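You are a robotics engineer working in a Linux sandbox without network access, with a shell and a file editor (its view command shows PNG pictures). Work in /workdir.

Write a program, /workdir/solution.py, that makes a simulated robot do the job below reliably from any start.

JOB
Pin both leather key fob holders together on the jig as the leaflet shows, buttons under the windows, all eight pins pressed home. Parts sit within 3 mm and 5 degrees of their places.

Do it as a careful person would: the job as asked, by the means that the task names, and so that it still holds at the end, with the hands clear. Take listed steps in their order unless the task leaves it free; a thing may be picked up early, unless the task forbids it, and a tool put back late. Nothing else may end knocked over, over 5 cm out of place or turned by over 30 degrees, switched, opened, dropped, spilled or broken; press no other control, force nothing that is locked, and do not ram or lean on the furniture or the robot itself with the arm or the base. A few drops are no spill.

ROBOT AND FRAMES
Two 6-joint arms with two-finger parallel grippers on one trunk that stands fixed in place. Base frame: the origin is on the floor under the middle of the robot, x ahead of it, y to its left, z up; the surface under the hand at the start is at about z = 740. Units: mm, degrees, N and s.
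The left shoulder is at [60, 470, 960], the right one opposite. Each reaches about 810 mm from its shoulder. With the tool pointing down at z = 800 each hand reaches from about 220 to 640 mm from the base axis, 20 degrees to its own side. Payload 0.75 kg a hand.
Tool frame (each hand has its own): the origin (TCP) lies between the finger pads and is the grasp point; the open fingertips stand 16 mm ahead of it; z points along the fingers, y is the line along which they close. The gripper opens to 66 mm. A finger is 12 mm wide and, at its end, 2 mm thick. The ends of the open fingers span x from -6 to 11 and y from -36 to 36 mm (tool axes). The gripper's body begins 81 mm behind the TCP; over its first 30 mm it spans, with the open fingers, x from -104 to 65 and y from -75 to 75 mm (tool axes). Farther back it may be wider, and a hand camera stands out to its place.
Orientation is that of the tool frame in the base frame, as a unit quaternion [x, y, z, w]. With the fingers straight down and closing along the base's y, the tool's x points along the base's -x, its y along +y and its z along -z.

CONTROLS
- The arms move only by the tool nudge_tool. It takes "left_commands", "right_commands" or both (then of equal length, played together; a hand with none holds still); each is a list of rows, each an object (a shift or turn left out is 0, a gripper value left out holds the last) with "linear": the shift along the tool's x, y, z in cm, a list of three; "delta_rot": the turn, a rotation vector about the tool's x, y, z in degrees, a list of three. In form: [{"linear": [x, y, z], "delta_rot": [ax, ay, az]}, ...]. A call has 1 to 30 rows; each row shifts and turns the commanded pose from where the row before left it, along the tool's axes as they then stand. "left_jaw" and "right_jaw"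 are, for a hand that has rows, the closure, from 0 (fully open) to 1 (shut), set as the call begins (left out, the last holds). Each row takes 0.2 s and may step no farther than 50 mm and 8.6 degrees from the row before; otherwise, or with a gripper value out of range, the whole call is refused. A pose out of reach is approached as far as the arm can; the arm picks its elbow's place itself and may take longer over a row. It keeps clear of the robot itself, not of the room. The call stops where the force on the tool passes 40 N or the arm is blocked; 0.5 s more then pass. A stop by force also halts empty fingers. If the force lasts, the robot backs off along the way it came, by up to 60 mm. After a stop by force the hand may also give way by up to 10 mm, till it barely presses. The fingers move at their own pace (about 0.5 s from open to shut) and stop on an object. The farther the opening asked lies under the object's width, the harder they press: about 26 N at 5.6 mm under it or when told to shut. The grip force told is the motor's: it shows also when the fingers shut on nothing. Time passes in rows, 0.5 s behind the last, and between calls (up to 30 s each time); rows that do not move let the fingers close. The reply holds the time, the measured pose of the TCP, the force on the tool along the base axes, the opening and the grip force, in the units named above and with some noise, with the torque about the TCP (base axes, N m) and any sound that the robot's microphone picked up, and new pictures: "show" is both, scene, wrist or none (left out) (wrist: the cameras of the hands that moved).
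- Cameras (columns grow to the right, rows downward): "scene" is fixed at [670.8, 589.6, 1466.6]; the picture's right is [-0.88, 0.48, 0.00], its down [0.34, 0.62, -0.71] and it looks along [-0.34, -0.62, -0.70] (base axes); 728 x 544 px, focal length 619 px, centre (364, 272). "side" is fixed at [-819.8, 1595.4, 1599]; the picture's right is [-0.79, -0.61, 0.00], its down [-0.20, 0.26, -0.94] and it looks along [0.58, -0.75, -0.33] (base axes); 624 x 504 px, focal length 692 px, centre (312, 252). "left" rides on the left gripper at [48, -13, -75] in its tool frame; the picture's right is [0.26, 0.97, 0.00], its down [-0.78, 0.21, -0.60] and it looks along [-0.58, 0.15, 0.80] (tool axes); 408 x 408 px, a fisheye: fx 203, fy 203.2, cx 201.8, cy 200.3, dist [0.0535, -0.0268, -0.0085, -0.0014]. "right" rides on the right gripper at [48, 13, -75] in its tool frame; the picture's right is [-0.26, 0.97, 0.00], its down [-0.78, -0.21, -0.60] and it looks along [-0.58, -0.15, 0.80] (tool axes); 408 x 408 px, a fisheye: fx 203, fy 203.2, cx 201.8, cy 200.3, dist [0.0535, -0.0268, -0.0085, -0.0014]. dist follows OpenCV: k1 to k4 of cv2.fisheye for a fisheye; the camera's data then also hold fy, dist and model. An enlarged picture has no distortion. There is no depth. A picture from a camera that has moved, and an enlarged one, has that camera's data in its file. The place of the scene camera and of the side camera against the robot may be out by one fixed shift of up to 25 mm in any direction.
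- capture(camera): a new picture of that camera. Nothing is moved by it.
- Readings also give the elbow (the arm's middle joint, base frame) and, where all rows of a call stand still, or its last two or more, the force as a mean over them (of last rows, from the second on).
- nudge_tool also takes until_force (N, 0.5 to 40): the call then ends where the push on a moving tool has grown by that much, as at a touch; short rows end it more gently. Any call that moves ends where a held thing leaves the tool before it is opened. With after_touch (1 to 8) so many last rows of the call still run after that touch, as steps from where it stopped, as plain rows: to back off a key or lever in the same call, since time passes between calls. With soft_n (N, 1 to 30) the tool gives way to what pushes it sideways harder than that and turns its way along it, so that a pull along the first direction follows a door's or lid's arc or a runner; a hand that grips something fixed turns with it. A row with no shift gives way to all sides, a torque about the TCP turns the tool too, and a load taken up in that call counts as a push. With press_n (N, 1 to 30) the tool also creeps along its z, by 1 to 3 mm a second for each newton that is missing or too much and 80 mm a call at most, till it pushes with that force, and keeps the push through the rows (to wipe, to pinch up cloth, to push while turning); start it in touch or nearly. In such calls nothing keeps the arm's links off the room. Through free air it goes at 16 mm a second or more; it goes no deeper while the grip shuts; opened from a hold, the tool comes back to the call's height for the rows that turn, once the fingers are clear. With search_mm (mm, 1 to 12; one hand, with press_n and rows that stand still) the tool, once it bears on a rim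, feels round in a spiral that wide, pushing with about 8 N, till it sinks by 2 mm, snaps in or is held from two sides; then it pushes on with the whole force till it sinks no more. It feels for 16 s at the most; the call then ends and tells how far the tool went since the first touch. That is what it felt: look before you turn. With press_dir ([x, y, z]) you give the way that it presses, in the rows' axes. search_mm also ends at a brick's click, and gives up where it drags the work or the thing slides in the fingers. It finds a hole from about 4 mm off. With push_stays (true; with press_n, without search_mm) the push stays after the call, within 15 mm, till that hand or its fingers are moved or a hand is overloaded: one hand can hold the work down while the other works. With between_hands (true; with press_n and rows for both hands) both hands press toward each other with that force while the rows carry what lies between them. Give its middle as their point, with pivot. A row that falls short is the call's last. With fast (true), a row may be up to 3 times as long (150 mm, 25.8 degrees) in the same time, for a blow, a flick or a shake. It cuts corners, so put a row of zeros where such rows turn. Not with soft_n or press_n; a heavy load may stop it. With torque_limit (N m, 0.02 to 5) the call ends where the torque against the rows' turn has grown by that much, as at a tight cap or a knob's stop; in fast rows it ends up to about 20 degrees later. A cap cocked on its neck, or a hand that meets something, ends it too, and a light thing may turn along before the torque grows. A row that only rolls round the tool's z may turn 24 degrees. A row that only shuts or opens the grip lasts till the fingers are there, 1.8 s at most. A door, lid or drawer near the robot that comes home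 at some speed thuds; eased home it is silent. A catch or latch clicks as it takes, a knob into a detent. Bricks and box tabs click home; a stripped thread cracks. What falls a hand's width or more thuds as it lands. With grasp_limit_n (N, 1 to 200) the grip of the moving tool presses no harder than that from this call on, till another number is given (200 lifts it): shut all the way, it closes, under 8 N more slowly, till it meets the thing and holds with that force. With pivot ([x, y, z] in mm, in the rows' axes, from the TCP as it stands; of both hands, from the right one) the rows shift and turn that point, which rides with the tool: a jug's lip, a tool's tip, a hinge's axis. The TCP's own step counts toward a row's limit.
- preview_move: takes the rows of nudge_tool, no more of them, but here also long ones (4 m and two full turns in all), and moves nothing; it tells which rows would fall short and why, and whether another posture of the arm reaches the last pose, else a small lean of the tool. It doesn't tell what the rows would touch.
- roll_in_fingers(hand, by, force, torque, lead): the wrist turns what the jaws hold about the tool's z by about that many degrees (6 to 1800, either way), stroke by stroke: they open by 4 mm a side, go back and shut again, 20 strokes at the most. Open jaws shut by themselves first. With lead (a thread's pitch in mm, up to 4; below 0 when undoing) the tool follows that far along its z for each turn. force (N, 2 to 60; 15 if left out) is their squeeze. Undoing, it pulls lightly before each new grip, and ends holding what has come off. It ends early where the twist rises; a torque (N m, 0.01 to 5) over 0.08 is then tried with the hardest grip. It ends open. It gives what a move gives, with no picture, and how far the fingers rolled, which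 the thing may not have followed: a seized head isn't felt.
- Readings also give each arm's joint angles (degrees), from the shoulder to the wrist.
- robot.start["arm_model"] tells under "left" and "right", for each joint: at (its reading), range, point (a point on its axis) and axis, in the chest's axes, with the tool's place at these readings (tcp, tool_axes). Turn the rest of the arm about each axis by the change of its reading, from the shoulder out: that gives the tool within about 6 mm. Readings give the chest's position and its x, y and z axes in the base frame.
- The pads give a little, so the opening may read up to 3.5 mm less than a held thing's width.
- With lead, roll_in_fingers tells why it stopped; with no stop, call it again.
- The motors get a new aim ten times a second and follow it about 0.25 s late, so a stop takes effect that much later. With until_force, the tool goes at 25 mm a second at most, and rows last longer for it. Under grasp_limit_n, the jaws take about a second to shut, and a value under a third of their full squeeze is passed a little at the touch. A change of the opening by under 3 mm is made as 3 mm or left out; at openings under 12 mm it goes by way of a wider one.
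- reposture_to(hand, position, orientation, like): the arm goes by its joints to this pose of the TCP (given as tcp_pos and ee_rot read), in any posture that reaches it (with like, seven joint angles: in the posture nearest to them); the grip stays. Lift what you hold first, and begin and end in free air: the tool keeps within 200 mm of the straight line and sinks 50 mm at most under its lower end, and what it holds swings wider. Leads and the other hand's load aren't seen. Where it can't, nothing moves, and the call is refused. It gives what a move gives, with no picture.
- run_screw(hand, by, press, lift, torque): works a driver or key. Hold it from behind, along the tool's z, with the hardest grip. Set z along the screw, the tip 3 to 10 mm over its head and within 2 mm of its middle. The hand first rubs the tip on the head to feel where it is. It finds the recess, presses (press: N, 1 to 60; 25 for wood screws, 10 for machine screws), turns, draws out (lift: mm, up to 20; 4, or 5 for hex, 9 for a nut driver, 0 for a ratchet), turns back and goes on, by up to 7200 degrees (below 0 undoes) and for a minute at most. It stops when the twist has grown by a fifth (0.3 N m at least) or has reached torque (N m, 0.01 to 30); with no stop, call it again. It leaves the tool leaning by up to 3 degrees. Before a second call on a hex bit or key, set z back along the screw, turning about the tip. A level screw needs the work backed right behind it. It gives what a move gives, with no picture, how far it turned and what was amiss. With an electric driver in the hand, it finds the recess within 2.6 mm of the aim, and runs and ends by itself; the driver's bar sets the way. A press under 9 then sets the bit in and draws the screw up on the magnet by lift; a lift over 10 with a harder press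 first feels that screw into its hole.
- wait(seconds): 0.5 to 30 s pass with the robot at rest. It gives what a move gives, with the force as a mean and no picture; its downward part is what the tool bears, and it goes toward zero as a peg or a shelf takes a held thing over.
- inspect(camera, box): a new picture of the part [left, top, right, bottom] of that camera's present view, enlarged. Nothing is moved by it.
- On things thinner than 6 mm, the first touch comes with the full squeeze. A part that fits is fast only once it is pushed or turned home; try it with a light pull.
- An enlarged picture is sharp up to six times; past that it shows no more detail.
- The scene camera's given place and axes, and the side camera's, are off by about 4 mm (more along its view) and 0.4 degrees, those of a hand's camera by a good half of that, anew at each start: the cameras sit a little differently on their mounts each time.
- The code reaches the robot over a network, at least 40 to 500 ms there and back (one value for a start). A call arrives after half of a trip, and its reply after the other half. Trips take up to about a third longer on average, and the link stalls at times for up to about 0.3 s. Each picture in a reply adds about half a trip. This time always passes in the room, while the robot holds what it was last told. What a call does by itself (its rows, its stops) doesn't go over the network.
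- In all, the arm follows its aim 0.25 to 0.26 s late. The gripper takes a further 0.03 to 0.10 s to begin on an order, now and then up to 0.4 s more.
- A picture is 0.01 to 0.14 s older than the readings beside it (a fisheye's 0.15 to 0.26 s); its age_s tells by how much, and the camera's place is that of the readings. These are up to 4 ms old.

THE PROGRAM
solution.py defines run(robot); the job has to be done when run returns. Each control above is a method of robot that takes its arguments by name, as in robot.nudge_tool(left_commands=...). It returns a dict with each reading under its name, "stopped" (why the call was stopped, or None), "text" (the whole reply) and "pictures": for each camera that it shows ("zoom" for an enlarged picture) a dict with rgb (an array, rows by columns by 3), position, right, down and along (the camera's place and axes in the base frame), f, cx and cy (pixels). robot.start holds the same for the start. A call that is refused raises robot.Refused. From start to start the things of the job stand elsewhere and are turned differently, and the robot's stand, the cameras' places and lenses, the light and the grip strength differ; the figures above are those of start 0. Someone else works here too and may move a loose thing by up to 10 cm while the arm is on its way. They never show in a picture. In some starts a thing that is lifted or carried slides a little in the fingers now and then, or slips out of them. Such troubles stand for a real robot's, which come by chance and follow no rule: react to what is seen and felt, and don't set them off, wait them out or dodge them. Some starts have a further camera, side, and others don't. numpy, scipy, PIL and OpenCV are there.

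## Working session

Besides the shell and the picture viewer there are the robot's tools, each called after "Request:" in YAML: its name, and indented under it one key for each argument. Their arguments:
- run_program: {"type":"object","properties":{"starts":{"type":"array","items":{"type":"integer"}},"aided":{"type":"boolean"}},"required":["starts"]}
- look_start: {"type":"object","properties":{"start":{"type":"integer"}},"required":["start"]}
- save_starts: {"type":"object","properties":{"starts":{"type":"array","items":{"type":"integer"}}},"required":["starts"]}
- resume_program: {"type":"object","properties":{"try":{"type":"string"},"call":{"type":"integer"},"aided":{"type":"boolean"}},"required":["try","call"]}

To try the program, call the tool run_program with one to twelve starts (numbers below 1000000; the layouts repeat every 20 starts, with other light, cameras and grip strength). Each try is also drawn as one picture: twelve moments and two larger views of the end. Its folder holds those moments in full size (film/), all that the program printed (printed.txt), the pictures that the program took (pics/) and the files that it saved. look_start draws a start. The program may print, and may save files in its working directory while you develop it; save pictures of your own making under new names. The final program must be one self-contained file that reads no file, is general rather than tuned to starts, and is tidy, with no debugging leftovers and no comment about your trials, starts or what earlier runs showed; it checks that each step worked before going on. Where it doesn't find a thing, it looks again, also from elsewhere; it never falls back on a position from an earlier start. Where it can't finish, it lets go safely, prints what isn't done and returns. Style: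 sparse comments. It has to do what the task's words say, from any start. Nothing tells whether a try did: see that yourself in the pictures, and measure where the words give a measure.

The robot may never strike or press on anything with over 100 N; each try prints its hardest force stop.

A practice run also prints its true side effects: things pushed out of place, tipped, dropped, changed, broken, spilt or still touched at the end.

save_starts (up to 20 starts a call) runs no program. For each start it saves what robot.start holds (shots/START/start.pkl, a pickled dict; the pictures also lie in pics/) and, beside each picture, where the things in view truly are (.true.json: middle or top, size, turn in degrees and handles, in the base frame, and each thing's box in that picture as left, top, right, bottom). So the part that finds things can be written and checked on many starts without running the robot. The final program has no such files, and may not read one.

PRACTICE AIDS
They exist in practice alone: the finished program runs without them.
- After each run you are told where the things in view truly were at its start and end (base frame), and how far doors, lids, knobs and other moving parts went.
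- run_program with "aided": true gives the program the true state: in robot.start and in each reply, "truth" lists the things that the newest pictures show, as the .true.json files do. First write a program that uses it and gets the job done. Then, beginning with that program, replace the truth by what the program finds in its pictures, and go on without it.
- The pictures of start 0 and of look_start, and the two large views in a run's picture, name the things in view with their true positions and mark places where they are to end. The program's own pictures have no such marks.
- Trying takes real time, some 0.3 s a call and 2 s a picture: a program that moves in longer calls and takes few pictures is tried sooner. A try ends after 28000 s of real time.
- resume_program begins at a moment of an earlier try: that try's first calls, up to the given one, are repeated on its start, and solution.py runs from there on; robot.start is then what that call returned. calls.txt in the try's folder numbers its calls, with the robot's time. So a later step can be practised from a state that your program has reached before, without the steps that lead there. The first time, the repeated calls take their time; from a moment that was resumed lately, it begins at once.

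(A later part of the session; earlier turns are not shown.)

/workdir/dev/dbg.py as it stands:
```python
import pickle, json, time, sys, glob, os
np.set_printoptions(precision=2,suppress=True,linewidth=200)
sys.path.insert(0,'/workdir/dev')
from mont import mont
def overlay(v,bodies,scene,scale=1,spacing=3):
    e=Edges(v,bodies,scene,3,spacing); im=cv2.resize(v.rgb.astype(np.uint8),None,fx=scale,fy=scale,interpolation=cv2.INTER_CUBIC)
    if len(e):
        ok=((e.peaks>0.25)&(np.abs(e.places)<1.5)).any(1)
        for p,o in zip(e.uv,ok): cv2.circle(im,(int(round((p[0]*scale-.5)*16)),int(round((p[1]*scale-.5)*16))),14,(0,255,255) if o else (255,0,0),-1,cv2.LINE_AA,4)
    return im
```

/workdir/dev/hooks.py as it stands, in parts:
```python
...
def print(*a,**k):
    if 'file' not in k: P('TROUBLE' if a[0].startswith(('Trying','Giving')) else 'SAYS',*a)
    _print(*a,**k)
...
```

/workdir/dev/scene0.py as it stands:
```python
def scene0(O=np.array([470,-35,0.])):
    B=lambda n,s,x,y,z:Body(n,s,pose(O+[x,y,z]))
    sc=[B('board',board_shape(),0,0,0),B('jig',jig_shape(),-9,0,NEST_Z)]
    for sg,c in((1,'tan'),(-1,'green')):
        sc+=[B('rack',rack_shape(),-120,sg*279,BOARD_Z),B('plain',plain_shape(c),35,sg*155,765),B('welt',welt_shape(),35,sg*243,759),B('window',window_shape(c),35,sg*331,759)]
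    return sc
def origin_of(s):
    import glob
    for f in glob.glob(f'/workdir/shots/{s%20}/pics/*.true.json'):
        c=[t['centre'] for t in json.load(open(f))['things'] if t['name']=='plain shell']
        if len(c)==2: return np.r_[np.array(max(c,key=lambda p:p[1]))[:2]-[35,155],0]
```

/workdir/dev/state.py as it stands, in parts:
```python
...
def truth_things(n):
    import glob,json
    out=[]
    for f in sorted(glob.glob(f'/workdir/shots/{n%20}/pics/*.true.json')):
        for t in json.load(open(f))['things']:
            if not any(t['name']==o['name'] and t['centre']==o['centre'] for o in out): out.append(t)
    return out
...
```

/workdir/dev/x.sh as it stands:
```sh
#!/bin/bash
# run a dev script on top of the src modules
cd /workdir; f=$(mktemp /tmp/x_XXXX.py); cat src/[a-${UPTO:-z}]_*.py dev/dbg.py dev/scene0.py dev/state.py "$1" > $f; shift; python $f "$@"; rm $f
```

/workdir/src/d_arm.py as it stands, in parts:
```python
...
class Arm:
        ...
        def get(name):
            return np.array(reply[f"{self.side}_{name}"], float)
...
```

```bash
cd /workdir; dev/x.sh /tmp/t8.py; grep -n "TROUBLE\|PICK\|STOP\|DRAG\|!!\|truth car" runs/037_start17/dbg.txt | cut -c1-200 | head -30;  grep -n "TROUBLE\|PICK\|STOP\|DRAG\|!!\|truth car" runs/037_start31/dbg.txt | cut -c1-200 | head -40
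```

```text
runs/037_start17 262 black remote [635.06  -6.24 760.74] 28.24209912421619 0.43100841166304493 leaflet [717.98 -21.76 741.99] -5.800528326560184
left shoulder [ 59.76 462.09 959.43] [np.float64(305.86420189358546), np.float64(300.0157829181658), 199.72596225829028]
  way 1.0 tilt -60.0 roll 180.0 along 1.0 sway 15.0 room -2.9 2.9 clear -4.1 [-30.  87.  23. -65.  40.  70.] head  -70 tilt  61 camz -0.8
  way 0.0 tilt 5.0 roll 180.0 along 1.0 sway -45.0 room -2.4 2.6 clear -7.4 [-36.  87.  16. -21.  39. 130.] head  -55 tilt  45 camz 0.1
  way 1.0 tilt -50.0 roll 180.0 along 0.0 sway 0.0 room -2.6 2.6 clear -7.7 [-34.  87.  17. -35.  39.  53.] head  -62 tilt  50 camz -0.8
  way 1.0 tilt -50.0 roll 180.0 along 1.0 sway 0.0 room 0.3 5.1 clear -7.8 [-34.  84.  23. -37.  37.  56.] head  -62 tilt  50 camz -0.8
  way 0.0 tilt 5.0 roll 180.0 along 0.0 sway -45.0 room -0.8 4.1 clear -7.9 [-36.  85.  20. -21.  37. 131.] head  -55 tilt  45 camz 0.1
  way 0.0 tilt 10.0 roll 180.0 along 2.0 sway -45.0 room -0.3 4.5 clear -8.4 [-37.  85.  21. -13.  33. 124.] head  -48 tilt  45 camz 0.1
  way 1.0 tilt -60.0 roll 180.0 along 2.0 sway 15.0 room -0.8 4.8 clear -8.5 [-30.  85.  28. -67.  40.  73.] head  -70 tilt  61 camz -0.8
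  way 0.0 tilt 5.0 roll 0.0 along -1.0 sway -45.0 room -1.5 3.4 clear -8.6 [-36.  86.  18. -21.  39. -50.] head  -55 tilt  45 camz -0.1
  way 0.0 tilt 10.0 roll 0.0 along 2.0 sway -45.0 room -2.2 2.8 clear -8.7 [-36.  86.  17. -13.  36. -56.] head  -48 tilt  45 camz -0.1
  way 1.0 tilt -45.0 roll 180.0 along 2.0 sway 0.0 room -1.2 3.4 clear -9.2 [-34.  85.  17. -28.  43.  47.] head  -62 tilt  45 camz -0.7
right shoulder [  65.2  -483.81  959.59] [np.float64(305.86000065389396), np.float64(299.99683331662015), 199.72205686903987]
  way 0.0 tilt 45.0 roll 0.0 along -2.0 sway 15.0 room 6.0 10.6 clear 1.2 [40. 78. 33.  5. 23. 18.] head   43 tilt  47 camz -0.7
  way 0.0 tilt 45.0 roll 0.0 along -1.0 sway 15.0 room 4.1 8.7 clear 1.2 [40. 80. 29.  5. 25. 19.] head   43 tilt  47 camz -0.7
  way 0.0 tilt 50.0 roll 0.0 along 0.0 sway 15.0 room 4.4 9.2 clear 0.1 [40. 80. 33.  1. 17. 23.] head   41 tilt  52 camz -0.7
  way 0.0 tilt 40.0 roll 0.0 along -2.0 sway 15.0 room 2.7 7.1 clear 1.2 [39. 81. 24.  6. 33. 17.] head   46 tilt  42 camz -0.6
  way 0.0 tilt 50.0 roll 0.0 along 1.0 sway 15.0 room 2.4 7.3 clear 0.1 [40. 82. 29.  1. 19. 23.] head   41 tilt  52 camz -0.7
  way 0.0 tilt 45.0 roll 0.0 along 0.0 sway 15.0 room 1.8 6.4 clear 1.2 [40. 82. 25.  4. 27. 19.] head   43 tilt  47 camz -0.7
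  way 0.0 tilt 45.0 roll 0.0 along -1.0 sway 0.0 room 1.1 5.7 clear -1.5 [ 44.  83.  22. -22.  33.  34.] head   29 tilt  45 camz -0.7
  way 0.0 tilt 50.0 roll 0.0 along 2.0 sway 15.0 room 0.0 5.1 clear 0.1 [40. 84. 24.  0. 21. 23.] head   41 tilt  52 camz -0.7
  way 0.0 tilt 40.0 roll 0.0 along -1.0 sway 15.0 room -0.2 4.3 clear 1.2 [39. 84. 18.  6. 36. 18.] head   46 tilt  42 camz -0.6
  way 0.0 tilt 50.0 roll 0.0 along 2.0 sway 30.0 room 0.2 5.6 clear -3.2 [37. 84. 27. 41. 19. -7.] head   51 tilt  56 camz -0.7
runs/037_start31 273 black remote [588.84 -22.62 762.19] -72.30921822957912 28.162871715579865 leaflet [652.55 -69.28 742.  ] -2.3634058595455665
left shoulder [ 70.12 472.81 959.45] [np.float64(305.86745495393905), np.float64(300.00449996625053), 199.82594926585483]
  way 0.0 tilt 60.0 roll 0.0 along -2.0 sway 30.0 room 9.1 13.8 clear 8.9 [-35.  75.  42. -57.  27.  77.] head  -70 tilt  51 camz -0.8
  way 0.0 tilt 60.0 roll 0.0 along -1.0 sway 30.0 room 7.7 12.4 clear 3.8 [-36.  77.  39. -55.  28.  75.] head  -70 tilt  51 camz -0.8
  way 0.0 tilt 55.0 roll 0.0 along -1.0 sway 30.0 room 6.6 11.0 clear 8.1 [-37.  78.  34. -42.  32.  61.] head  -70 tilt  46 camz -0.7
  way 0.0 tilt 50.0 roll 180.0 along -2.0 sway 30.0 room 6.5 10.7 clear 4.8 [ -37.   78.   31.  -33.   36. -126.] head  -69 tilt  41 camz 0.7
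  way 0.0 tilt 40.0 roll 0.0 along -2.0 sway 45.0 room 7.4 11.2 clear 3.2 [-42.  77.  30.  -4.  35.  37.] head  -48 tilt  35 camz -0.5
  way 0.0 tilt 50.0 roll 0.0 along -2.0 sway 30.0 room 6.2 10.3 clear 8.2 [-37.  78.  30. -32.  36.  52.] head  -69 tilt  41 camz -0.7
  way 0.0 tilt 60.0 roll 0.0 along 0.0 sway 30.0 room 6.2 11.0 clear 2.9 [-36.  78.  36. -53.  28.  72.] head  -70 tilt  51 camz -0.8
  way 0.0 tilt 55.0 roll 0.0 along -2.0 sway 30.0 room 8.2 12.6 clear 2.3 [-36.  76.  37. -43.  31.  64.] head  -70 tilt  46 camz -0.7
  way 0.0 tilt 40.0 roll 0.0 along -1.0 sway 45.0 room 5.2 9.0 clear 2.4 [-43.  79.  26.  -4.  37.  36.] head  -48 tilt  35 camz -0.5
  way 0.0 tilt 65.0 roll 0.0 along -2.0 sway 15.0 room 5.1 10.1 clear 3.1 [-33.  79.  37. -67.  36.  73.] head  -78 tilt  57 camz -0.8
right shoulder [  48.4  -466.3   958.47] [np.float64(305.86447979456517), np.float64(299.8945147881168), 199.7315698631541]
  way 1.0 tilt 70.0 roll 0.0 along -2.0 sway 0.0 room 15.8 19.7 clear 11.6 [ 42.  68.  51. -27.  22.  47.] head   27 tilt  44 camz -0.7
  way 1.0 tilt 65.0 roll 0.0 along -2.0 sway 0.0 room 14.4 18.5 clear 12.3 [ 41.  70.  45. -14.  29.  34.] head   29 tilt  39 camz -0.6
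  way 1.0 tilt 65.0 roll 0.0 along -1.0 sway 0.0 room 12.8 16.9 clear 13.5 [ 41.  71.  42. -13.  30.  33.] head   29 tilt  39 camz -0.6
  way 1.0 tilt 70.0 roll 0.0 along -1.0 sway 0.0 room 14.4 18.8 clear 9.1 [ 42.  70.  48. -26.  23.  46.] head   27 tilt  44 camz -0.7
  way 1.0 tilt 60.0 roll 0.0 along -2.0 sway 0.0 room 12.0 15.8 clear 13.0 [40. 72. 38. -6. 38. 26.] head   31 tilt  34 camz -0.5
  way 1.0 tilt 65.0 roll 0.0 along 0.0 sway 0.0 room 11.2 15.3 clear 13.4 [ 41.  73.  40. -12.  31.  32.] head   29 tilt  39 camz -0.6
  way 1.0 tilt 60.0 roll 180.0 along -2.0 sway 0.0 room 12.8 16.7 clear 7.2 [  41.   71.   40.   -7.   36. -153.] head   31 tilt  34 camz 0.5
  way 1.0 tilt 60.0 roll 0.0 along -1.0 sway 0.0 room 10.2 14.0 clear 15.0 [40. 74. 35. -6. 39. 25.] head   31 tilt  34 camz -0.5
  way 1.0 tilt 60.0 roll 180.0 along -2.0 sway -15.0 room 9.9 13.7 clear 8.6 [  43.   74.   34.  -18.   44. -155.] head   18 tilt  34 camz 0.6
  way 1.0 tilt 70.0 roll 0.0 along 2.0 sway 0.0 room 9.8 14.2 clear 7.0 [ 41.  74.  40. -21.  26.  41.] head   27 tilt  44 camz -0.7
runs/037_start31 293 black remote [603.92 -31.25 748.3 ] -93.25627467485928 1.1146937298407813 leaflet [652.55 -69.28 742.  ] -2.3634058595455665
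left shoulder [ 70.47 472.46 959.59] [np.float64(305.86745495393905), np.float64(300.00449996625053), 199.82594926585483]
  way 1.0 tilt 40.0 roll 0.0 along -2.0 sway -15.0 room -2.6 2.4 clear -13.9 [-49.  87.  15.  28.  41. -69.] head  -20 tilt  41 camz -0.6
  way 0.0 tilt 25.0 roll 0.0 along -2.0 sway 30.0 room -0.0 4.5 clear -14.5 [-42.  84.  19.  -4.  36.  57.] head  -47 tilt  37 camz -0.4
  way 0.0 tilt 25.0 roll 0.0 along -1.0 sway 30.0 room -2.6 1.9 clear -14.5 [-42.  87.  14.  -4.  39.  56.] head  -47 tilt  37 camz -0.4
  way 0.0 tilt 25.0 roll 180.0 along -1.0 sway 30.0 room -1.8 2.9 clear -16.0 [ -42.   86.   16.   -4.   38. -123.] head  -47 tilt  37 camz 0.4
  way 0.0 tilt 25.0 roll 180.0 along -2.0 sway 30.0 room 0.5 5.0 clear -16.0 [ -41.   84.   20.   -5.   36. -122.] head  -47 tilt  37 camz 0.4
  way 1.0 tilt 45.0 roll 0.0 along -2.0 sway -15.0 room -0.0 5.0 clear -16.6 [-50.  84.  23.  39.  35. -80.] head  -18 tilt  46 camz -0.7
  way 1.0 tilt 45.0 roll 0.0 along -1.0 sway -15.0 room -2.2 3.0 clear -16.6 [-50.  86.  18.  37.  37. -77.] head  -18 tilt  46 camz -0.7
  way 0.0 tilt 35.0 roll 0.0 along -1.0 sway 30.0 room 2.4 7.2 clear -17.3 [-39.  82.  27. -25.  28.  77.] head  -58 tilt  44 camz -0.5
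  way 0.0 tilt 35.0 roll 0.0 along -2.0 sway 30.0 room 3.7 8.5 clear -17.3 [-39.  81.  30. -27.  27.  79.] head  -58 tilt  44 camz -0.5
  way 0.0 tilt 30.0 roll 0.0 along -2.0 sway 30.0 room 2.6 7.2 clear -17.3 [-40.  82.  26. -14.  30.  67.] head  -53 tilt  40 camz -0.4
right shoulder [  48.4  -466.3   958.47] [np.float64(305.86447979456517), np.float64(299.8945147881168), 199.7315698631541]
  way 1.0 tilt 30.0 roll 0.0 along 0.0 sway 15.0 room 1.2 5.3 clear -2.2 [ 40.  83.  19. -10.  49.  49.] head   22 tilt  32 camz -0.5
  way 1.0 tilt 35.0 roll 0.0 along 1.0 sway 15.0 room 2.8 7.1 clear -2.3 [ 41.  81.  24. -18.  43.  56.] head   18 tilt  37 camz -0.5
  way 1.0 tilt 40.0 roll 0.0 along 1.0 sway 15.0 room 4.9 9.5 clear -2.3 [ 42.  79.  31. -28.  38.  66.] head   15 tilt  41 camz -0.6
  way 1.0 tilt 35.0 roll 0.0 along 2.0 sway 15.0 room 0.7 5.1 clear -2.4 [ 40.  84.  20. -17.  45.  54.] head   18 tilt  37 camz -0.5
  way 1.0 tilt 40.0 roll 0.0 along 2.0 sway 15.0 room 3.4 7.9 clear -2.4 [ 42.  81.  28. -27.  39.  64.] head   15 tilt  41 camz -0.6
  way 1.0 tilt 35.0 roll 0.0 along 0.0 sway 15.0 room 4.6 8.9 clear -3.1 [ 41.  80.  28. -19.  41.  57.] head   18 tilt  37 camz -0.5
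  way 1.0 tilt 30.0 roll 0.0 along 1.0 sway 15.0 room -1.7 0.0 clear -2.3 [40. 86. 13. -9. 52. 47.] head   22 tilt  32 camz -0.5
  way 1.0 tilt 30.0 roll 0.0 along -1.0 sway 15.0 room 3.4 7.5 clear -5.8 [ 40.  81.  24. -11.  47.  50.] head   22 tilt  32 camz -0.5
  way 1.0 tilt 25.0 roll 180.0 along -1.0 sway 15.0 room -0.2 1.5 clear -5.9 [  40.   84.   15.   -5.   55. -135.] head   27 tilt  28 camz 0.4
  way 1.0 tilt 30.0 roll 180.0 along 0.0 sway 15.0 room 2.4 6.5 clear -6.2 [  40.   82.   22.  -11.   48. -130.] head   22 tilt  32 camz 0.5
48:[70] PICK left brass pin at [-99.4  38.7 758.1] head 176 pitch 0.0 head -4 tilt 15 camz 0.3 yz 0.0 w 12.2 open 23.0 cost 17.93 last False
59:[77] TROUBLE Trying again: the brass pin is no longer where it was.
63:[83] PICK right brass pin at [-82.6 -28.5 758.1] head -86 pitch -0.2 head 4 tilt 50 camz -0.0 yz -0.8 w 7.7 open 12.5 cost 35.78 last False
69:[95] TROUBLE Trying again: the brass pin is no longer where it was.
73:[101] PICK right brass pin at [-82.8 -29.  758. ] head -86 pitch -0.3 head 4 tilt 50 camz -0.0 yz -0.8 w 7.7 open 12.5 cost 38.51 last False
80:[117] TROUBLE Trying again: the brass pin is no longer where it was.
84:[123] DRAG ['brass pin at [-82.7 -29.1 757.8] head -86 pitch 1.1']
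89:[134] DRAGGED ['brass pin at [-82.7 -28.9 757.7] head -86 pitch 1.0'] right head 160 tilt 10 camz -0.2 yz -0.0
90:[134] TROUBLE Trying again: the right hand was held up.
91:[136] DRAG ['brass pin at [-82.7 -28.9 757.7] head -86 pitch 1.0']
108:[168] DRAGGED ['brass pin at [-89.2 -29.7 757.8] head -83 pitch 0.9'] right head -147 tilt 11 camz -0.2 yz 0.0
109:[168] PICK left tan plain shell at [ 35. 155. 765.] rot [0. 0. 0.] head 0 tilt 40 camz 0.6 yz 0.0 w 58.0 open 66.0 cost 4.22 last True
154:[216] PICK right green plain shell at [  35. -155.  765.] rot [0. 0. 0.] head 0 tilt 25 camz 0.4 yz 0.0 w 58.0 open 66.0 cost 2.02 last True
196:[262] DRAG ['black remote at [106.4  39.5 760.7] rot [ 0.4  0.2 28.1]']
197:[262] DRAGGED ['black remote at [106.4  39.5 760.7] rot [ 0.4  0.2 28.1]'] right head -2 tilt 25 camz 0.4 yz 0.0
198:[262] TROUBLE Trying again: the black remote is out of reach.
202:[268] DRAG ['black remote at [106.3  40.1 760.9] rot [-0.1  0.1 28. ]']
203:[268] DRAGGED ['black remote at [106.3  40.1 760.9] rot [-0.1  0.1 28. ]'] right head 4 tilt 35 camz 0.6 yz 0.0
204:[268] TROUBLE Trying again: the black remote is out of reach.
208:[274] DRAG ['black remote at [106.5  40.3 761. ] rot [-0.   0.1 28.1]']
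209:[274] DRAGGED ['black remote at [106.5  40.3 761. ] rot [-0.   0.1 28.1]'] right head 4 tilt 35 camz 0.6 yz 0.0
210:[274] TROUBLE Trying again: the black remote is out of reach.
214:[280] DRAG ['black remote at [106.5  40.3 760.9] rot [-0.   0.1 28. ]']
215:[280] DRAGGED ['black remote at [106.5  40.3 760.9] rot [-0.   0.1 28. ]'] right head 5 tilt 35 camz 0.6 yz 0.0
216:[280] TROUBLE Trying again: the black remote is out of reach.
220:[286] DRAG ['black remote at [106.5  40.3 761. ] rot [-0.   0.1 28.1]']
221:[286] DRAGGED ['black remote at [106.5  40.3 761. ] rot [-0.   0.1 28.1]'] right head 5 tilt 35 camz 0.6 yz 0.0
222:[286] TROUBLE Trying again: the black remote is out of reach.
226:[292] DRAG ['black remote at [106.5  40.3 760.9] rot [-0.  0. 28.]']
227:[292] DRAGGED ['black remote at [106.5  40.3 760.9] rot [-0.  0. 28.]'] right head 5 tilt 35 camz 0.6 yz 0.0
63:[97] PICK left tan plain shell at [ 35. 155. 765.] rot [0. 0. 0.] head -0 tilt 25 camz 0.4 yz 0.0 w 58.0 open 66.0 cost 2.17 last True
105:[135] PICK right green plain shell at [  35. -155.  765.] rot [0. 0. 0.] head -0 tilt 25 camz 0.4 yz 0.0 w 58.0 open 66.0 cost 2.0 last True
190:[220] TROUBLE Trying again: the green plain shell does not sit right.
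191:[222] PICK right green plain shell at [ -8.5 -55.8 787.2] rot [ 4. -0. -0.] head 38 tilt 6 camz -0.1 yz 0.1 w 58.0 open 66.0 cost 4.16 last True
233:[273] DRAG ['black remote at [121.6  13.2 762.2] rot [-17.5  24.3 -68.4]']
238:[284]       truth car remote [597. -29. 756.] yaw -76.0 tilt 28
242:[286]       truth car remote [602. -27. 755.] yaw -79.0 tilt 34
244:[287]       truth car remote [606. -28. 749.] yaw -92.0 tilt 0
250:[293] DRAGGED ['black remote at [136.7   4.7 748.3] rot [ -0.5   1.1 -93. ]'] left head -31 tilt 38 camz 0.6 yz -0.0
251:[293] DRAG ['black remote at [136.7   4.7 748.3] rot [ -0.5   1.1 -93. ]']
261:[315]       truth car remote [604. -28. 749.] yaw -94.0 tilt 0
265:[319] DRAGGED ['black remote at [135.2   5.6 748.7] rot [ -0.2   0.3 -94.5]'] right head 61 tilt 49 camz -0.8 yz 0.0
266:[319] DRAG ['black remote at [135.2   5.6 748.7] rot [ -0.2   0.3 -94.5]']
277:[335]       truth car remote [605. -29. 749.] yaw -96.0 tilt 0
281:[339] DRAGGED ['black remote at [135.6   4.  748.9] rot [ -0.    0.  -96.4]'] right head 60 tilt 49 camz -0.8 yz 0.0
282:[339] TROUBLE Trying again: the black remote did not budge.
283:[341] DRAG ['black remote at [135.6   4.  748.9] rot [ -0.    0.  -96.4]']
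284:[341] DRAGGED ['black remote at [135.6   4.  748.9] rot [ -0.    0.  -96.4]'] right head 60 tilt 48 camz -0.7 yz 0.0
285:[341] TROUBLE Trying again: the black remote is out of reach.
289:[347] DRAG ['black remote at [134.6   5.1 748.5] rot [ -0.1   0.2 -96.6]']
300:[364]       truth car remote [605. -31. 749.] yaw -98.0 tilt 0
304:[368] DRAGGED ['black remote at [136.1   3.  748.8] rot [  0.1  -0.  -98. ]'] right head 60 tilt 49 camz -0.8 yz 0.0
305:[368] TROUBLE Trying again: the black remote did not budge.
306:[370] DRAG ['black remote at [136.1   3.  748.8] rot [  0.1  -0.  -98. ]']
307:[370] DRAGGED ['black remote at [136.1   3.  748.8] rot [  0.1  -0.  -98. ]'] right head 60 tilt 48 camz -0.7 yz 0.0
308:[370] TROUBLE Trying again: the black remote is out of reach.
312:[376] DRAG ['black remote at [135.1   4.  748.6] rot [  0.    0.2 -98.2]']
325:[394] DRAGGED ['black remote at [136.1   2.  749. ] rot [ -0.   -0.1 -98.8]'] right head 61 tilt 48 camz -0.7 yz 0.0
326:[394] TROUBLE Trying again: the black remote did not budge.
327:[396] DRAG ['black remote at [136.1   2.  749. ] rot [ -0.   -0.1 -98.8]']
328:[396] DRAGGED ['black remote at [136.1   2.  749. ] rot [ -0.   -0.1 -98.8]'] right head 61 tilt 47 camz -0.7 yz 0.0
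329:[396] TROUBLE Trying again: the black remote is out of reach.
333:[403] DRAG ['black remote at [135.2   3.6 748.2] rot [ -0.4   0.6 -98.9]']
334:[403] DRAGGED ['black remote at [135.2   3.6 748.2] rot [ -0.4   0.6 -98.9]'] right head 5 tilt 35 camz 0.6 yz -0.0
335:[403] TROUBLE Trying again: the black remote is out of reach.
339:[409] DRAG ['black remote at [135.4   3.6 748.4] rot [ -0.1   0.2 -98.8]']
340:[409] DRAGGED ['black remote at [135.4   3.6 748.4] rot [ -0.1   0.2 -98.8]'] right head 5 tilt 34 camz 0.6 yz 0.0
341:[409] TROUBLE Trying again: the black remote is out of reach.
345:[415] DRAG ['black remote at [135.3   3.6 748.6] rot [ -0.1   0.3 -98.8]']
346:[415] DRAGGED ['black remote at [135.3   3.6 748.6] rot [ -0.1   0.3 -98.8]'] right head 5 tilt 35 camz 0.6 yz 0.0
```

```bash
cd /workdir; cat > /tmp/t16.py <<'X'
for n in range(20):
    O=origin_of(n)
    print(n,O[:2],[(np.round(np.array(t['centre'])-O).tolist(),t['yaw'],t.get('tilt')) for t in truth_things(n) if t['name']=='car remote'])
X
dev/x.sh /tmp/t16.py; head -30 runs/037_start17/dbg.txt | grep remote | cut -c1-200;  grep "confirm" runs/037_start17/dbg.txt | grep remote | head -3| cut -c1-200; grep "confirm" runs/037_start31/dbg.txt | grep remote | head -3| cut -c1-200
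```

```text
0 [470. -35.] [([87.0, -38.0, 761.0], 94.0, 0), ([-107.0, -175.0, 761.0], -68.0, 0)]
1 [470. -35.] [([-63.0, 153.0, 761.0], 128.0, 0), ([-100.0, -150.0, 761.0], 0.0, 0)]
2 [520. -35.] [([95.0, -55.0, 761.0], 153.0, 0), ([-72.0, -152.0, 761.0], -21.0, 0)]
3 [470. -35.] [([-80.0, 147.0, 761.0], -15.0, 0), ([-125.0, -31.0, 761.0], -119.0, 0)]
4 [470. -35.] [([-49.0, 153.0, 761.0], -105.0, 0), ([-74.0, -162.0, 761.0], 78.0, 0)]
5 [470. -35.] [([-110.0, 168.0, 761.0], 102.0, 0), ([107.0, 10.0, 761.0], -66.0, 0)]
6 [470. -35.] [([-117.0, 116.0, 761.0], 109.0, 0), ([114.0, 50.0, 761.0], 51.0, 0)]
7 [520. -85.] [([-56.0, 166.0, 761.0], -31.0, 0), ([-100.0, -150.0, 761.0], 0.0, 0)]
8 [470. -35.] [([-112.0, 132.0, 761.0], -76.0, 0), ([-122.0, -143.0, 761.0], -74.0, 0)]
9 [470. -85.] [([-118.0, 146.0, 761.0], -126.0, 0), ([-118.0, -170.0, 761.0], 42.0, 0)]
10 [470. -35.] [([-118.0, 127.0, 761.0], 175.0, 0), ([-126.0, -13.0, 761.0], -89.0, 0)]
11 [470. -35.] [([125.0, 6.0, 757.0], -75.0, 31), ([99.0, 79.0, 761.0], 21.0, 0)]
12 [470. -85.] [([-122.0, 96.0, 761.0], -13.0, 0), ([-123.0, -157.0, 761.0], 56.0, 0)]
13 [570. -35.] [([-106.0, 176.0, 761.0], -32.0, 0), ([-120.0, -63.0, 761.0], 61.0, 0)]
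14 [520. -85.] [([-80.0, 156.0, 761.0], -46.0, 0), ([-100.0, -150.0, 761.0], 0.0, 0)]
15 [470. -85.] [([-80.0, 175.0, 761.0], 178.0, 0), ([91.0, -27.0, 761.0], -149.0, 0)]
16 [520. -35.] [([-100.0, 150.0, 761.0], 0.0, 0), ([98.0, -42.0, 761.0], 67.0, 0)]
17 [520. -35.] [([106.0, 40.0, 761.0], 28.0, 0), ([-128.0, -125.0, 761.0], -88.0, 0)]
18 [470. -35.] [([107.0, 62.0, 761.0], -173.0, 0), ([111.0, -63.0, 761.0], -123.0, 0)]
19 [470. -35.] [([-128.0, 114.0, 761.0], -11.0, 0), ([-100.0, -150.0, 761.0], 0.0, 0)]
[12]  confirm False black remote [ 95.5  38.  760.9] 0.00/0 o003_conf.jpg
[13]  confirm False black remote [110.5  11.  760.9] 0.00/0 o004_conf.jpg
[19]  confirm True black remote at [106.4  39.5 760.7] rot [ 0.4  0.2 28.1] 0.76/187 o008_conf.jpg
[26]  confirm True blue remote at [-128.1 -125.7  760.7] rot [  0.6   0.1 -88.3] 0.97/186 o012_conf.jpg
[12]  confirm False black remote [ 95.5  38.  760.9] 0.00/0 o003_conf.jpg
[13]  confirm False black remote [110.5  11.  760.9] 0.00/0 o004_conf.jpg
[19]  confirm True black remote at [106.4  39.5 760.7] rot [ 0.4  0.2 28.1] 0.76/187 o008_conf.jpg
[12]  confirm True black remote at [121.6  13.2 762.2] rot [-17.5  24.3 -68.4] 0.61/72 o004_conf.jpg
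[13]  confirm True blue remote at [ 99.4  78.  760.6] rot [ 0.5 -0.  21.3] 0.97/173 o005_conf.jpg
[347]  confirm True black remote at [134.6   5.1 748.5] rot [ -0.1   0.2 -96.6] 0.94/263 o045_conf.jpg
```

```bash
cd /workdir; grep -n "TROUBLE\|PICK\|STOP\|DRAG\|!!\|RESULT\|LAY" runs/037_start27/dbg.txt | cut -c1-190 | head -110
```

```text
56:[85] PICK right brass pin at [ 77.2 -69.4 758.1] head 151 pitch -0.1 head 3 tilt 18 camz 0.3 yz -0.2 w 12.2 open 23.0 cost 23.94 last False
73:[108] STOP brass pin [-135.  -40.  758.] head 148 tilt 15 camz 0.3 yz 0.0
85:[120] PICK left tan plain shell at [ 35. 155. 765.] rot [0. 0. 0.] head -0 tilt 45 camz 0.7 yz 0.0 w 58.0 open 66.0 cost 9.04 last True
96:[141] LAY tan plain shell head -1 tilt 45 camz 0.7 yz 0.0
138:[183] RESULT tan plain shell [-0.01  0.71 -0.48  0.41  0.05  0.13] 0.91/512 o026_result.jpg
139:[183] PICK right green plain shell at [  35. -155.  765.] rot [0. 0. 0.] head -0 tilt 25 camz 0.4 yz 0.0 w 58.0 open 66.0 cost 2.0 last True
150:[206] LAY green plain shell head 0 tilt 25 camz 0.4 yz 0.0
180:[238] RESULT green plain shell [ 0.11  0.13  0.03 -0.29 -0.16 -0.18] 0.95/551 o031_result.jpg
181:[238] PICK right black remote at [-55.4 166.6 760.7] rot [ -0.1  -0.1 -31.3] head 58 tilt 40 camz -0.6 yz -0.0 w 58.0 open 66.0 cost 9.51 last True
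192:[259] LAY black remote head 90 tilt 39 camz -0.6 yz -0.0
213:[276] RESULT black remote [-0.46  0.14 -0.03 -0.02 -0.16  0.3 ] 0.83/204 o036_result.jpg
214:[276] PICK right blue remote at [ -99.8 -151.3  760.7] rot [ 0.2 -0.1  0.1] head 1 tilt 15 camz 0.3 yz -0.0 w 35.0 open 49.0 cost 0.45 last True
225:[295] LAY blue remote head -0 tilt 15 camz 0.3 yz 0.0
267:[331] RESULT blue remote [ 0.13 -1.17  0.54 -1.62 -0.9  -0.36] 0.98/356 o042_result.jpg
268:[331] PICK left brown welt at [ 35. 243. 759.] rot [0. 0. 0.] head -0 tilt 40 camz 0.6 yz 0.0 w 58.0 open 66.0 cost 8.12 last True
279:[350] LAY brown welt head -1 tilt 40 camz 0.6 yz 0.0
306:[375] RESULT brown welt [ 0.35  1.52 -0.28  0.03  0.27 -1.02] 0.82/423 o047_result.jpg
307:[375] TROUBLE Trying again: the brown welt does not sit right.
308:[377] PICK right brown welt at [ -8.7  57.5 787.1] rot [ 0.   0.3 -1. ] head -1 tilt 40 camz 0.6 yz -0.0 w 58.0 open 66.0 cost 3.99 last True
321:[401] LAY brown welt head -0 tilt 40 camz 0.6 yz 0.0
396:[468] RESULT brown welt [ 0.7   0.2   1.58  0.06 -2.37  0.44] 0.81/431 o055_result.jpg
397:[468] TROUBLE Trying again: the brown welt does not sit right.
398:[470] PICK right brown welt at [ -8.3  56.2 789. ] rot [ 0.1 -2.4  0.4] head 0 tilt 42 camz -0.7 yz 0.0 w 58.0 open 66.0 cost 5.82 last True
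415:[494] LAY brown welt head -1 tilt 39 camz -0.6 yz -0.0
450:[521] RESULT brown welt [ 0.81  0.43  1.52 -0.02 -2.71  0.14] 0.66/225 o060_result.jpg
451:[521] TROUBLE Trying again: the brown welt does not sit right.
452:[523] PICK right brown welt at [ -8.2  56.4 788.9] rot [-0.  -2.7  0.1] head -0 tilt 38 camz 0.6 yz 0.0 w 58.0 open 66.0 cost 8.67 last True
464:[539] LAY brown welt head 0 tilt 35 camz 0.6 yz -0.0
497:[577] RESULT brown welt [ 0.88 -0.89 -0.8   0.13  0.64  0.46] 0.79/373 o066_result.jpg
498:[577] TROUBLE Trying again: the brown welt does not sit right.
499:[579] PICK right brown welt at [ -8.1  55.1 786.6] rot [0.1 0.6 0.5] head 0 tilt 39 camz -0.6 yz 0.0 w 58.0 open 66.0 cost 10.73 last True
509:[601] LAY brown welt head 0 tilt 40 camz -0.6 yz 0.0
540:[632] RESULT brown welt [-0.11 -0.38 -0.73 -0.25  0.27  0.19] 0.72/226 o071_result.jpg
541:[632] PICK right brown welt at [  35. -243.  759.] rot [0. 0. 0.] head -0 tilt 20 camz 0.3 yz 0.0 w 58.0 open 66.0 cost 2.28 last True
554:[660] LAY brown welt head -0 tilt 20 camz 0.3 yz -0.0
586:[690] RESULT brown welt [ 0.12 -1.04  0.08  0.07 -0.12 -0.67] 0.81/420 o076_result.jpg
587:[690] TROUBLE Trying again: the brown welt does not sit right.
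588:[692] PICK right brown welt at [ -8.9 -57.  787.5] rot [ 0.1 -0.1 -0.7] head -1 tilt 55 camz 0.8 yz -0.0 w 58.0 open 66.0 cost 3.21 last True
602:[707] LAY brown welt head -0 tilt 55 camz 0.8 yz 0.0
708:[774] RESULT brown welt [ 1.15  0.43  2.1   4.29  0.84 -0.33] 0.68/377 o084_result.jpg
709:[774] TROUBLE Trying again: the brown welt does not sit right.
710:[776] PICK right brown welt at [ -7.9 -55.6 789.5] rot [ 4.3  0.8 -0.3] head 45 tilt 6 camz -0.1 yz 0.1 w 58.0 open 66.0 cost 4.19 last True
721:[794] LAY brown welt head -13 tilt 6 camz -0.1 yz -0.0
754:[830] RESULT brown welt [-0.49 -0.45  0.03  0.04  0.66 -0.09] 0.76/387 o090_result.jpg
755:[830] PICK left tan window shell at [ 35. 331. 759.] rot [0. 0. 0.] head -0 tilt 55 camz -0.8 yz 0.0 w 41.5 open 50.0 cost 10.81 last True
766:[849] LAY tan window shell head 0 tilt 55 camz -0.8 yz -0.0
771:[853] TROUBLE Trying again: the tan window shell has slid in the fingers.
773:[855] STOP tan window shell [-44. 160. 752.] head 1 tilt 55 camz -0.8 yz -0.0
783:[864] PICK left tan window shell at [-45.  162.8 752. ] rot [ 0.4 -0.   0.8] head 1 tilt 45 camz 0.7 yz -0.0 w 41.5 open 50.0 cost 10.96 last True
794:[884] LAY tan window shell head 0 tilt 45 camz 0.7 yz -0.0
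800:[888] TROUBLE Trying again: the tan window shell has slid in the fingers.
802:[890] STOP tan window shell [-74. 160. 752.] head 30 tilt 45 camz 0.7 yz -0.0
812:[900] PICK right tan window shell at [-75.5 160.8 752. ] rot [ 1.  -0.  30.4] head 31 tilt 45 camz -0.7 yz 0.0 w 41.5 open 46.5 cost 14.49 last True
826:[942] LAY tan window shell head 0 tilt 45 camz -0.7 yz -0.0
858:[979] RESULT tan window shell [ 0.62 -0.23 -0.22  0.21  0.5   0.35] 0.62/202 o106_result.jpg
859:[979] PICK right green window shell at [  35. -331.  759.] rot [0. 0. 0.] head -0 tilt 5 camz -0.1 yz 0.0 w 41.5 open 50.0 cost 1.28 last True
870:[998] LAY green window shell head 1 tilt 5 camz -0.1 yz 0.0
909:[1044] RESULT green window shell [-0.34 -0.63 -0.21 -0.09  0.44 -0.44] 0.86/401 o111_result.jpg
910:[1044] PICK right brass pin at [-135.2  -40.9  758.1] head -29 pitch 0.3 head -29 tilt 30 camz -0.5 yz -0.0 w 12.2 open 23.0 cost 0.48 last True
960:[1106] TROUBLE Trying again: the pin was held up 3 mm into its hole.
991:[1133] TROUBLE Trying again: the pin was held up 3 mm into its hole.
1018:[1157] TROUBLE Trying again: the pin was held up 3 mm into its hole.
1049:[1190] TROUBLE Trying again: the pin was held up 3 mm into its hole.
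1050:[1192] STOP brass pin [-135.   80.  758.] head 2 tilt 32 camz -0.5 yz 0.0
1071:[1218] RESULT tan window shell [ 0.12  0.64 -0.08  0.05  0.    1.04] 0.89/419 o122_result.jpg
1072:[1218] PICK left brass pin at [-134.7   80.1  758.1] head 0 pitch 0.5 head -0 tilt 31 camz -0.5 yz -0.0 w 12.2 open 23.0 cost 1.59 last True
1115:[1277] TROUBLE Trying again: the pin was held up 2 mm into its hole.
1160:[1325] TROUBLE Trying again: the pin was held up 3 mm into its hole.
1162:[1327] STOP brass pin [-135.   80.  758.] head -1 tilt 33 camz -0.5 yz 0.0
1176:[1339] PICK right brass pin at [ -67.7 -312.3  758.1] head 124 pitch 0.1 head 124 tilt 30 camz -0.5 yz -0.0 w 12.2 open 23.0 cost 0.13 last True
1235:[1396] TROUBLE Trying again: the pin was held up 7 mm into its hole.
1281:[1438] RESULT pin [ 0.42 -0.4   5.21] lean 0.97 0.65/55 o136_pin.jpg
1282:[1438] PICK right brass pin at [-135.8   80.7  758.1] head 0 pitch -0.2 head -0 tilt 30 camz -0.5 yz -0.0 w 12.2 open 23.0 cost 0.33 last True
1348:[1512] TROUBLE Trying again: the pin was held up 3 mm into its hole.
1380:[1540] TROUBLE Trying again: the pin was held up 2 mm into its hole.
1419:[1574] RESULT pin [-0.84 -0.51  4.77] lean 0.5 0.62/54 o146_pin.jpg
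1420:[1574] PICK right brass pin at [-195.4   81.6  746.1] head 83 pitch -0.1 head 83 tilt 30 camz -0.5 yz -0.0 w 12.2 open 23.0 cost 1.4 last True
1470:[1622] RESULT pin [-0.64  0.19  6.02] lean 1.3 0.92/81 o151_pin.jpg
1471:[1622] PICK left brass pin at [-32.2 349.  758.1] head 93 pitch -0.2 head 93 tilt 30 camz -0.5 yz -0.0 w 12.2 open 23.0 cost 1.35 last True
1527:[1679] RESULT pin [-1.05 -0.7   4.53] lean 2.36 0.59/52 o157_pin.jpg
1528:[1679] PICK right brass pin at [-155.8 -197.9  758.1] head 170 pitch 0.0 head 169 tilt 30 camz -0.5 yz -0.0 w 12.2 open 23.0 cost 1.61 last True
1584:[1742] RESULT pin [ 0.07 -1.18  5.23] lean 0.95 0.78/69 o162_pin.jpg
1585:[1742] PICK left brass pin at [-206.   196.7  746.1] head -79 pitch 0.1 head -80 tilt 38 camz -0.6 yz -0.0 w 12.2 open 23.0 cost 3.41 last True
1631:[1791] RESULT pin [-1.08 -0.41  7.16] lean 1.93 0.76/67 o167_pin.jpg
1632:[1791] PICK left brass pin at [-160.1  246.6  758.1] head -165 pitch -0.2 head -165 tilt 14 camz -0.2 yz -0.0 w 12.2 open 23.0 cost 14.96 last False
1643:[1807] STOP brass pin [-135.  120.  758.] head 30 tilt 15 camz -0.3 yz 0.0
1657:[1827] PICK right brass pin at [-134.8  118.9  758.1] head 30 pitch 1.2 head 30 tilt 31 camz -0.5 yz -0.0 w 12.2 open 23.0 cost 0.18 last True
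1719:[1892] RESULT pin [-0.22 -1.02  6.68] lean 1.28 0.76/66 o175_pin.jpg
1720:[1892] PICK right brass pin at [ -96.5 -263.8  758.1] head 69 pitch 0.1 head -144 tilt 18 camz 0.3 yz 0.2 w 7.7 open 18.5 cost 26.55 last False
1732:[1919] STOP brass pin [-135.   80.  758.] head 92 tilt 14 camz 0.2 yz -0.0
1745:[1930] PICK left brass pin at [-133.6   79.   758.1] head -90 pitch 1.2 head -90 tilt 31 camz -0.5 yz -0.0 w 12.2 open 23.0 cost 3.58 last True
1791:[1993] RESULT pin [-1.49  0.13  2.34] lean 1.64 0.60/51 o183_pin.jpg
1803:[2011]   !! None ['heard: snap']
1819:[2026]   !! None ['heard: snap']
1834:[2041]   !! None ['heard: snap']
1849:[2061]   !! None ['heard: snap']
1869:[2087]   !! None ['heard: snap']
1885:[2109]   !! None ['heard: snap']
1898:[2124]   !! None ['heard: snap']
1914:[2144]   !! None ['heard: snap']
```

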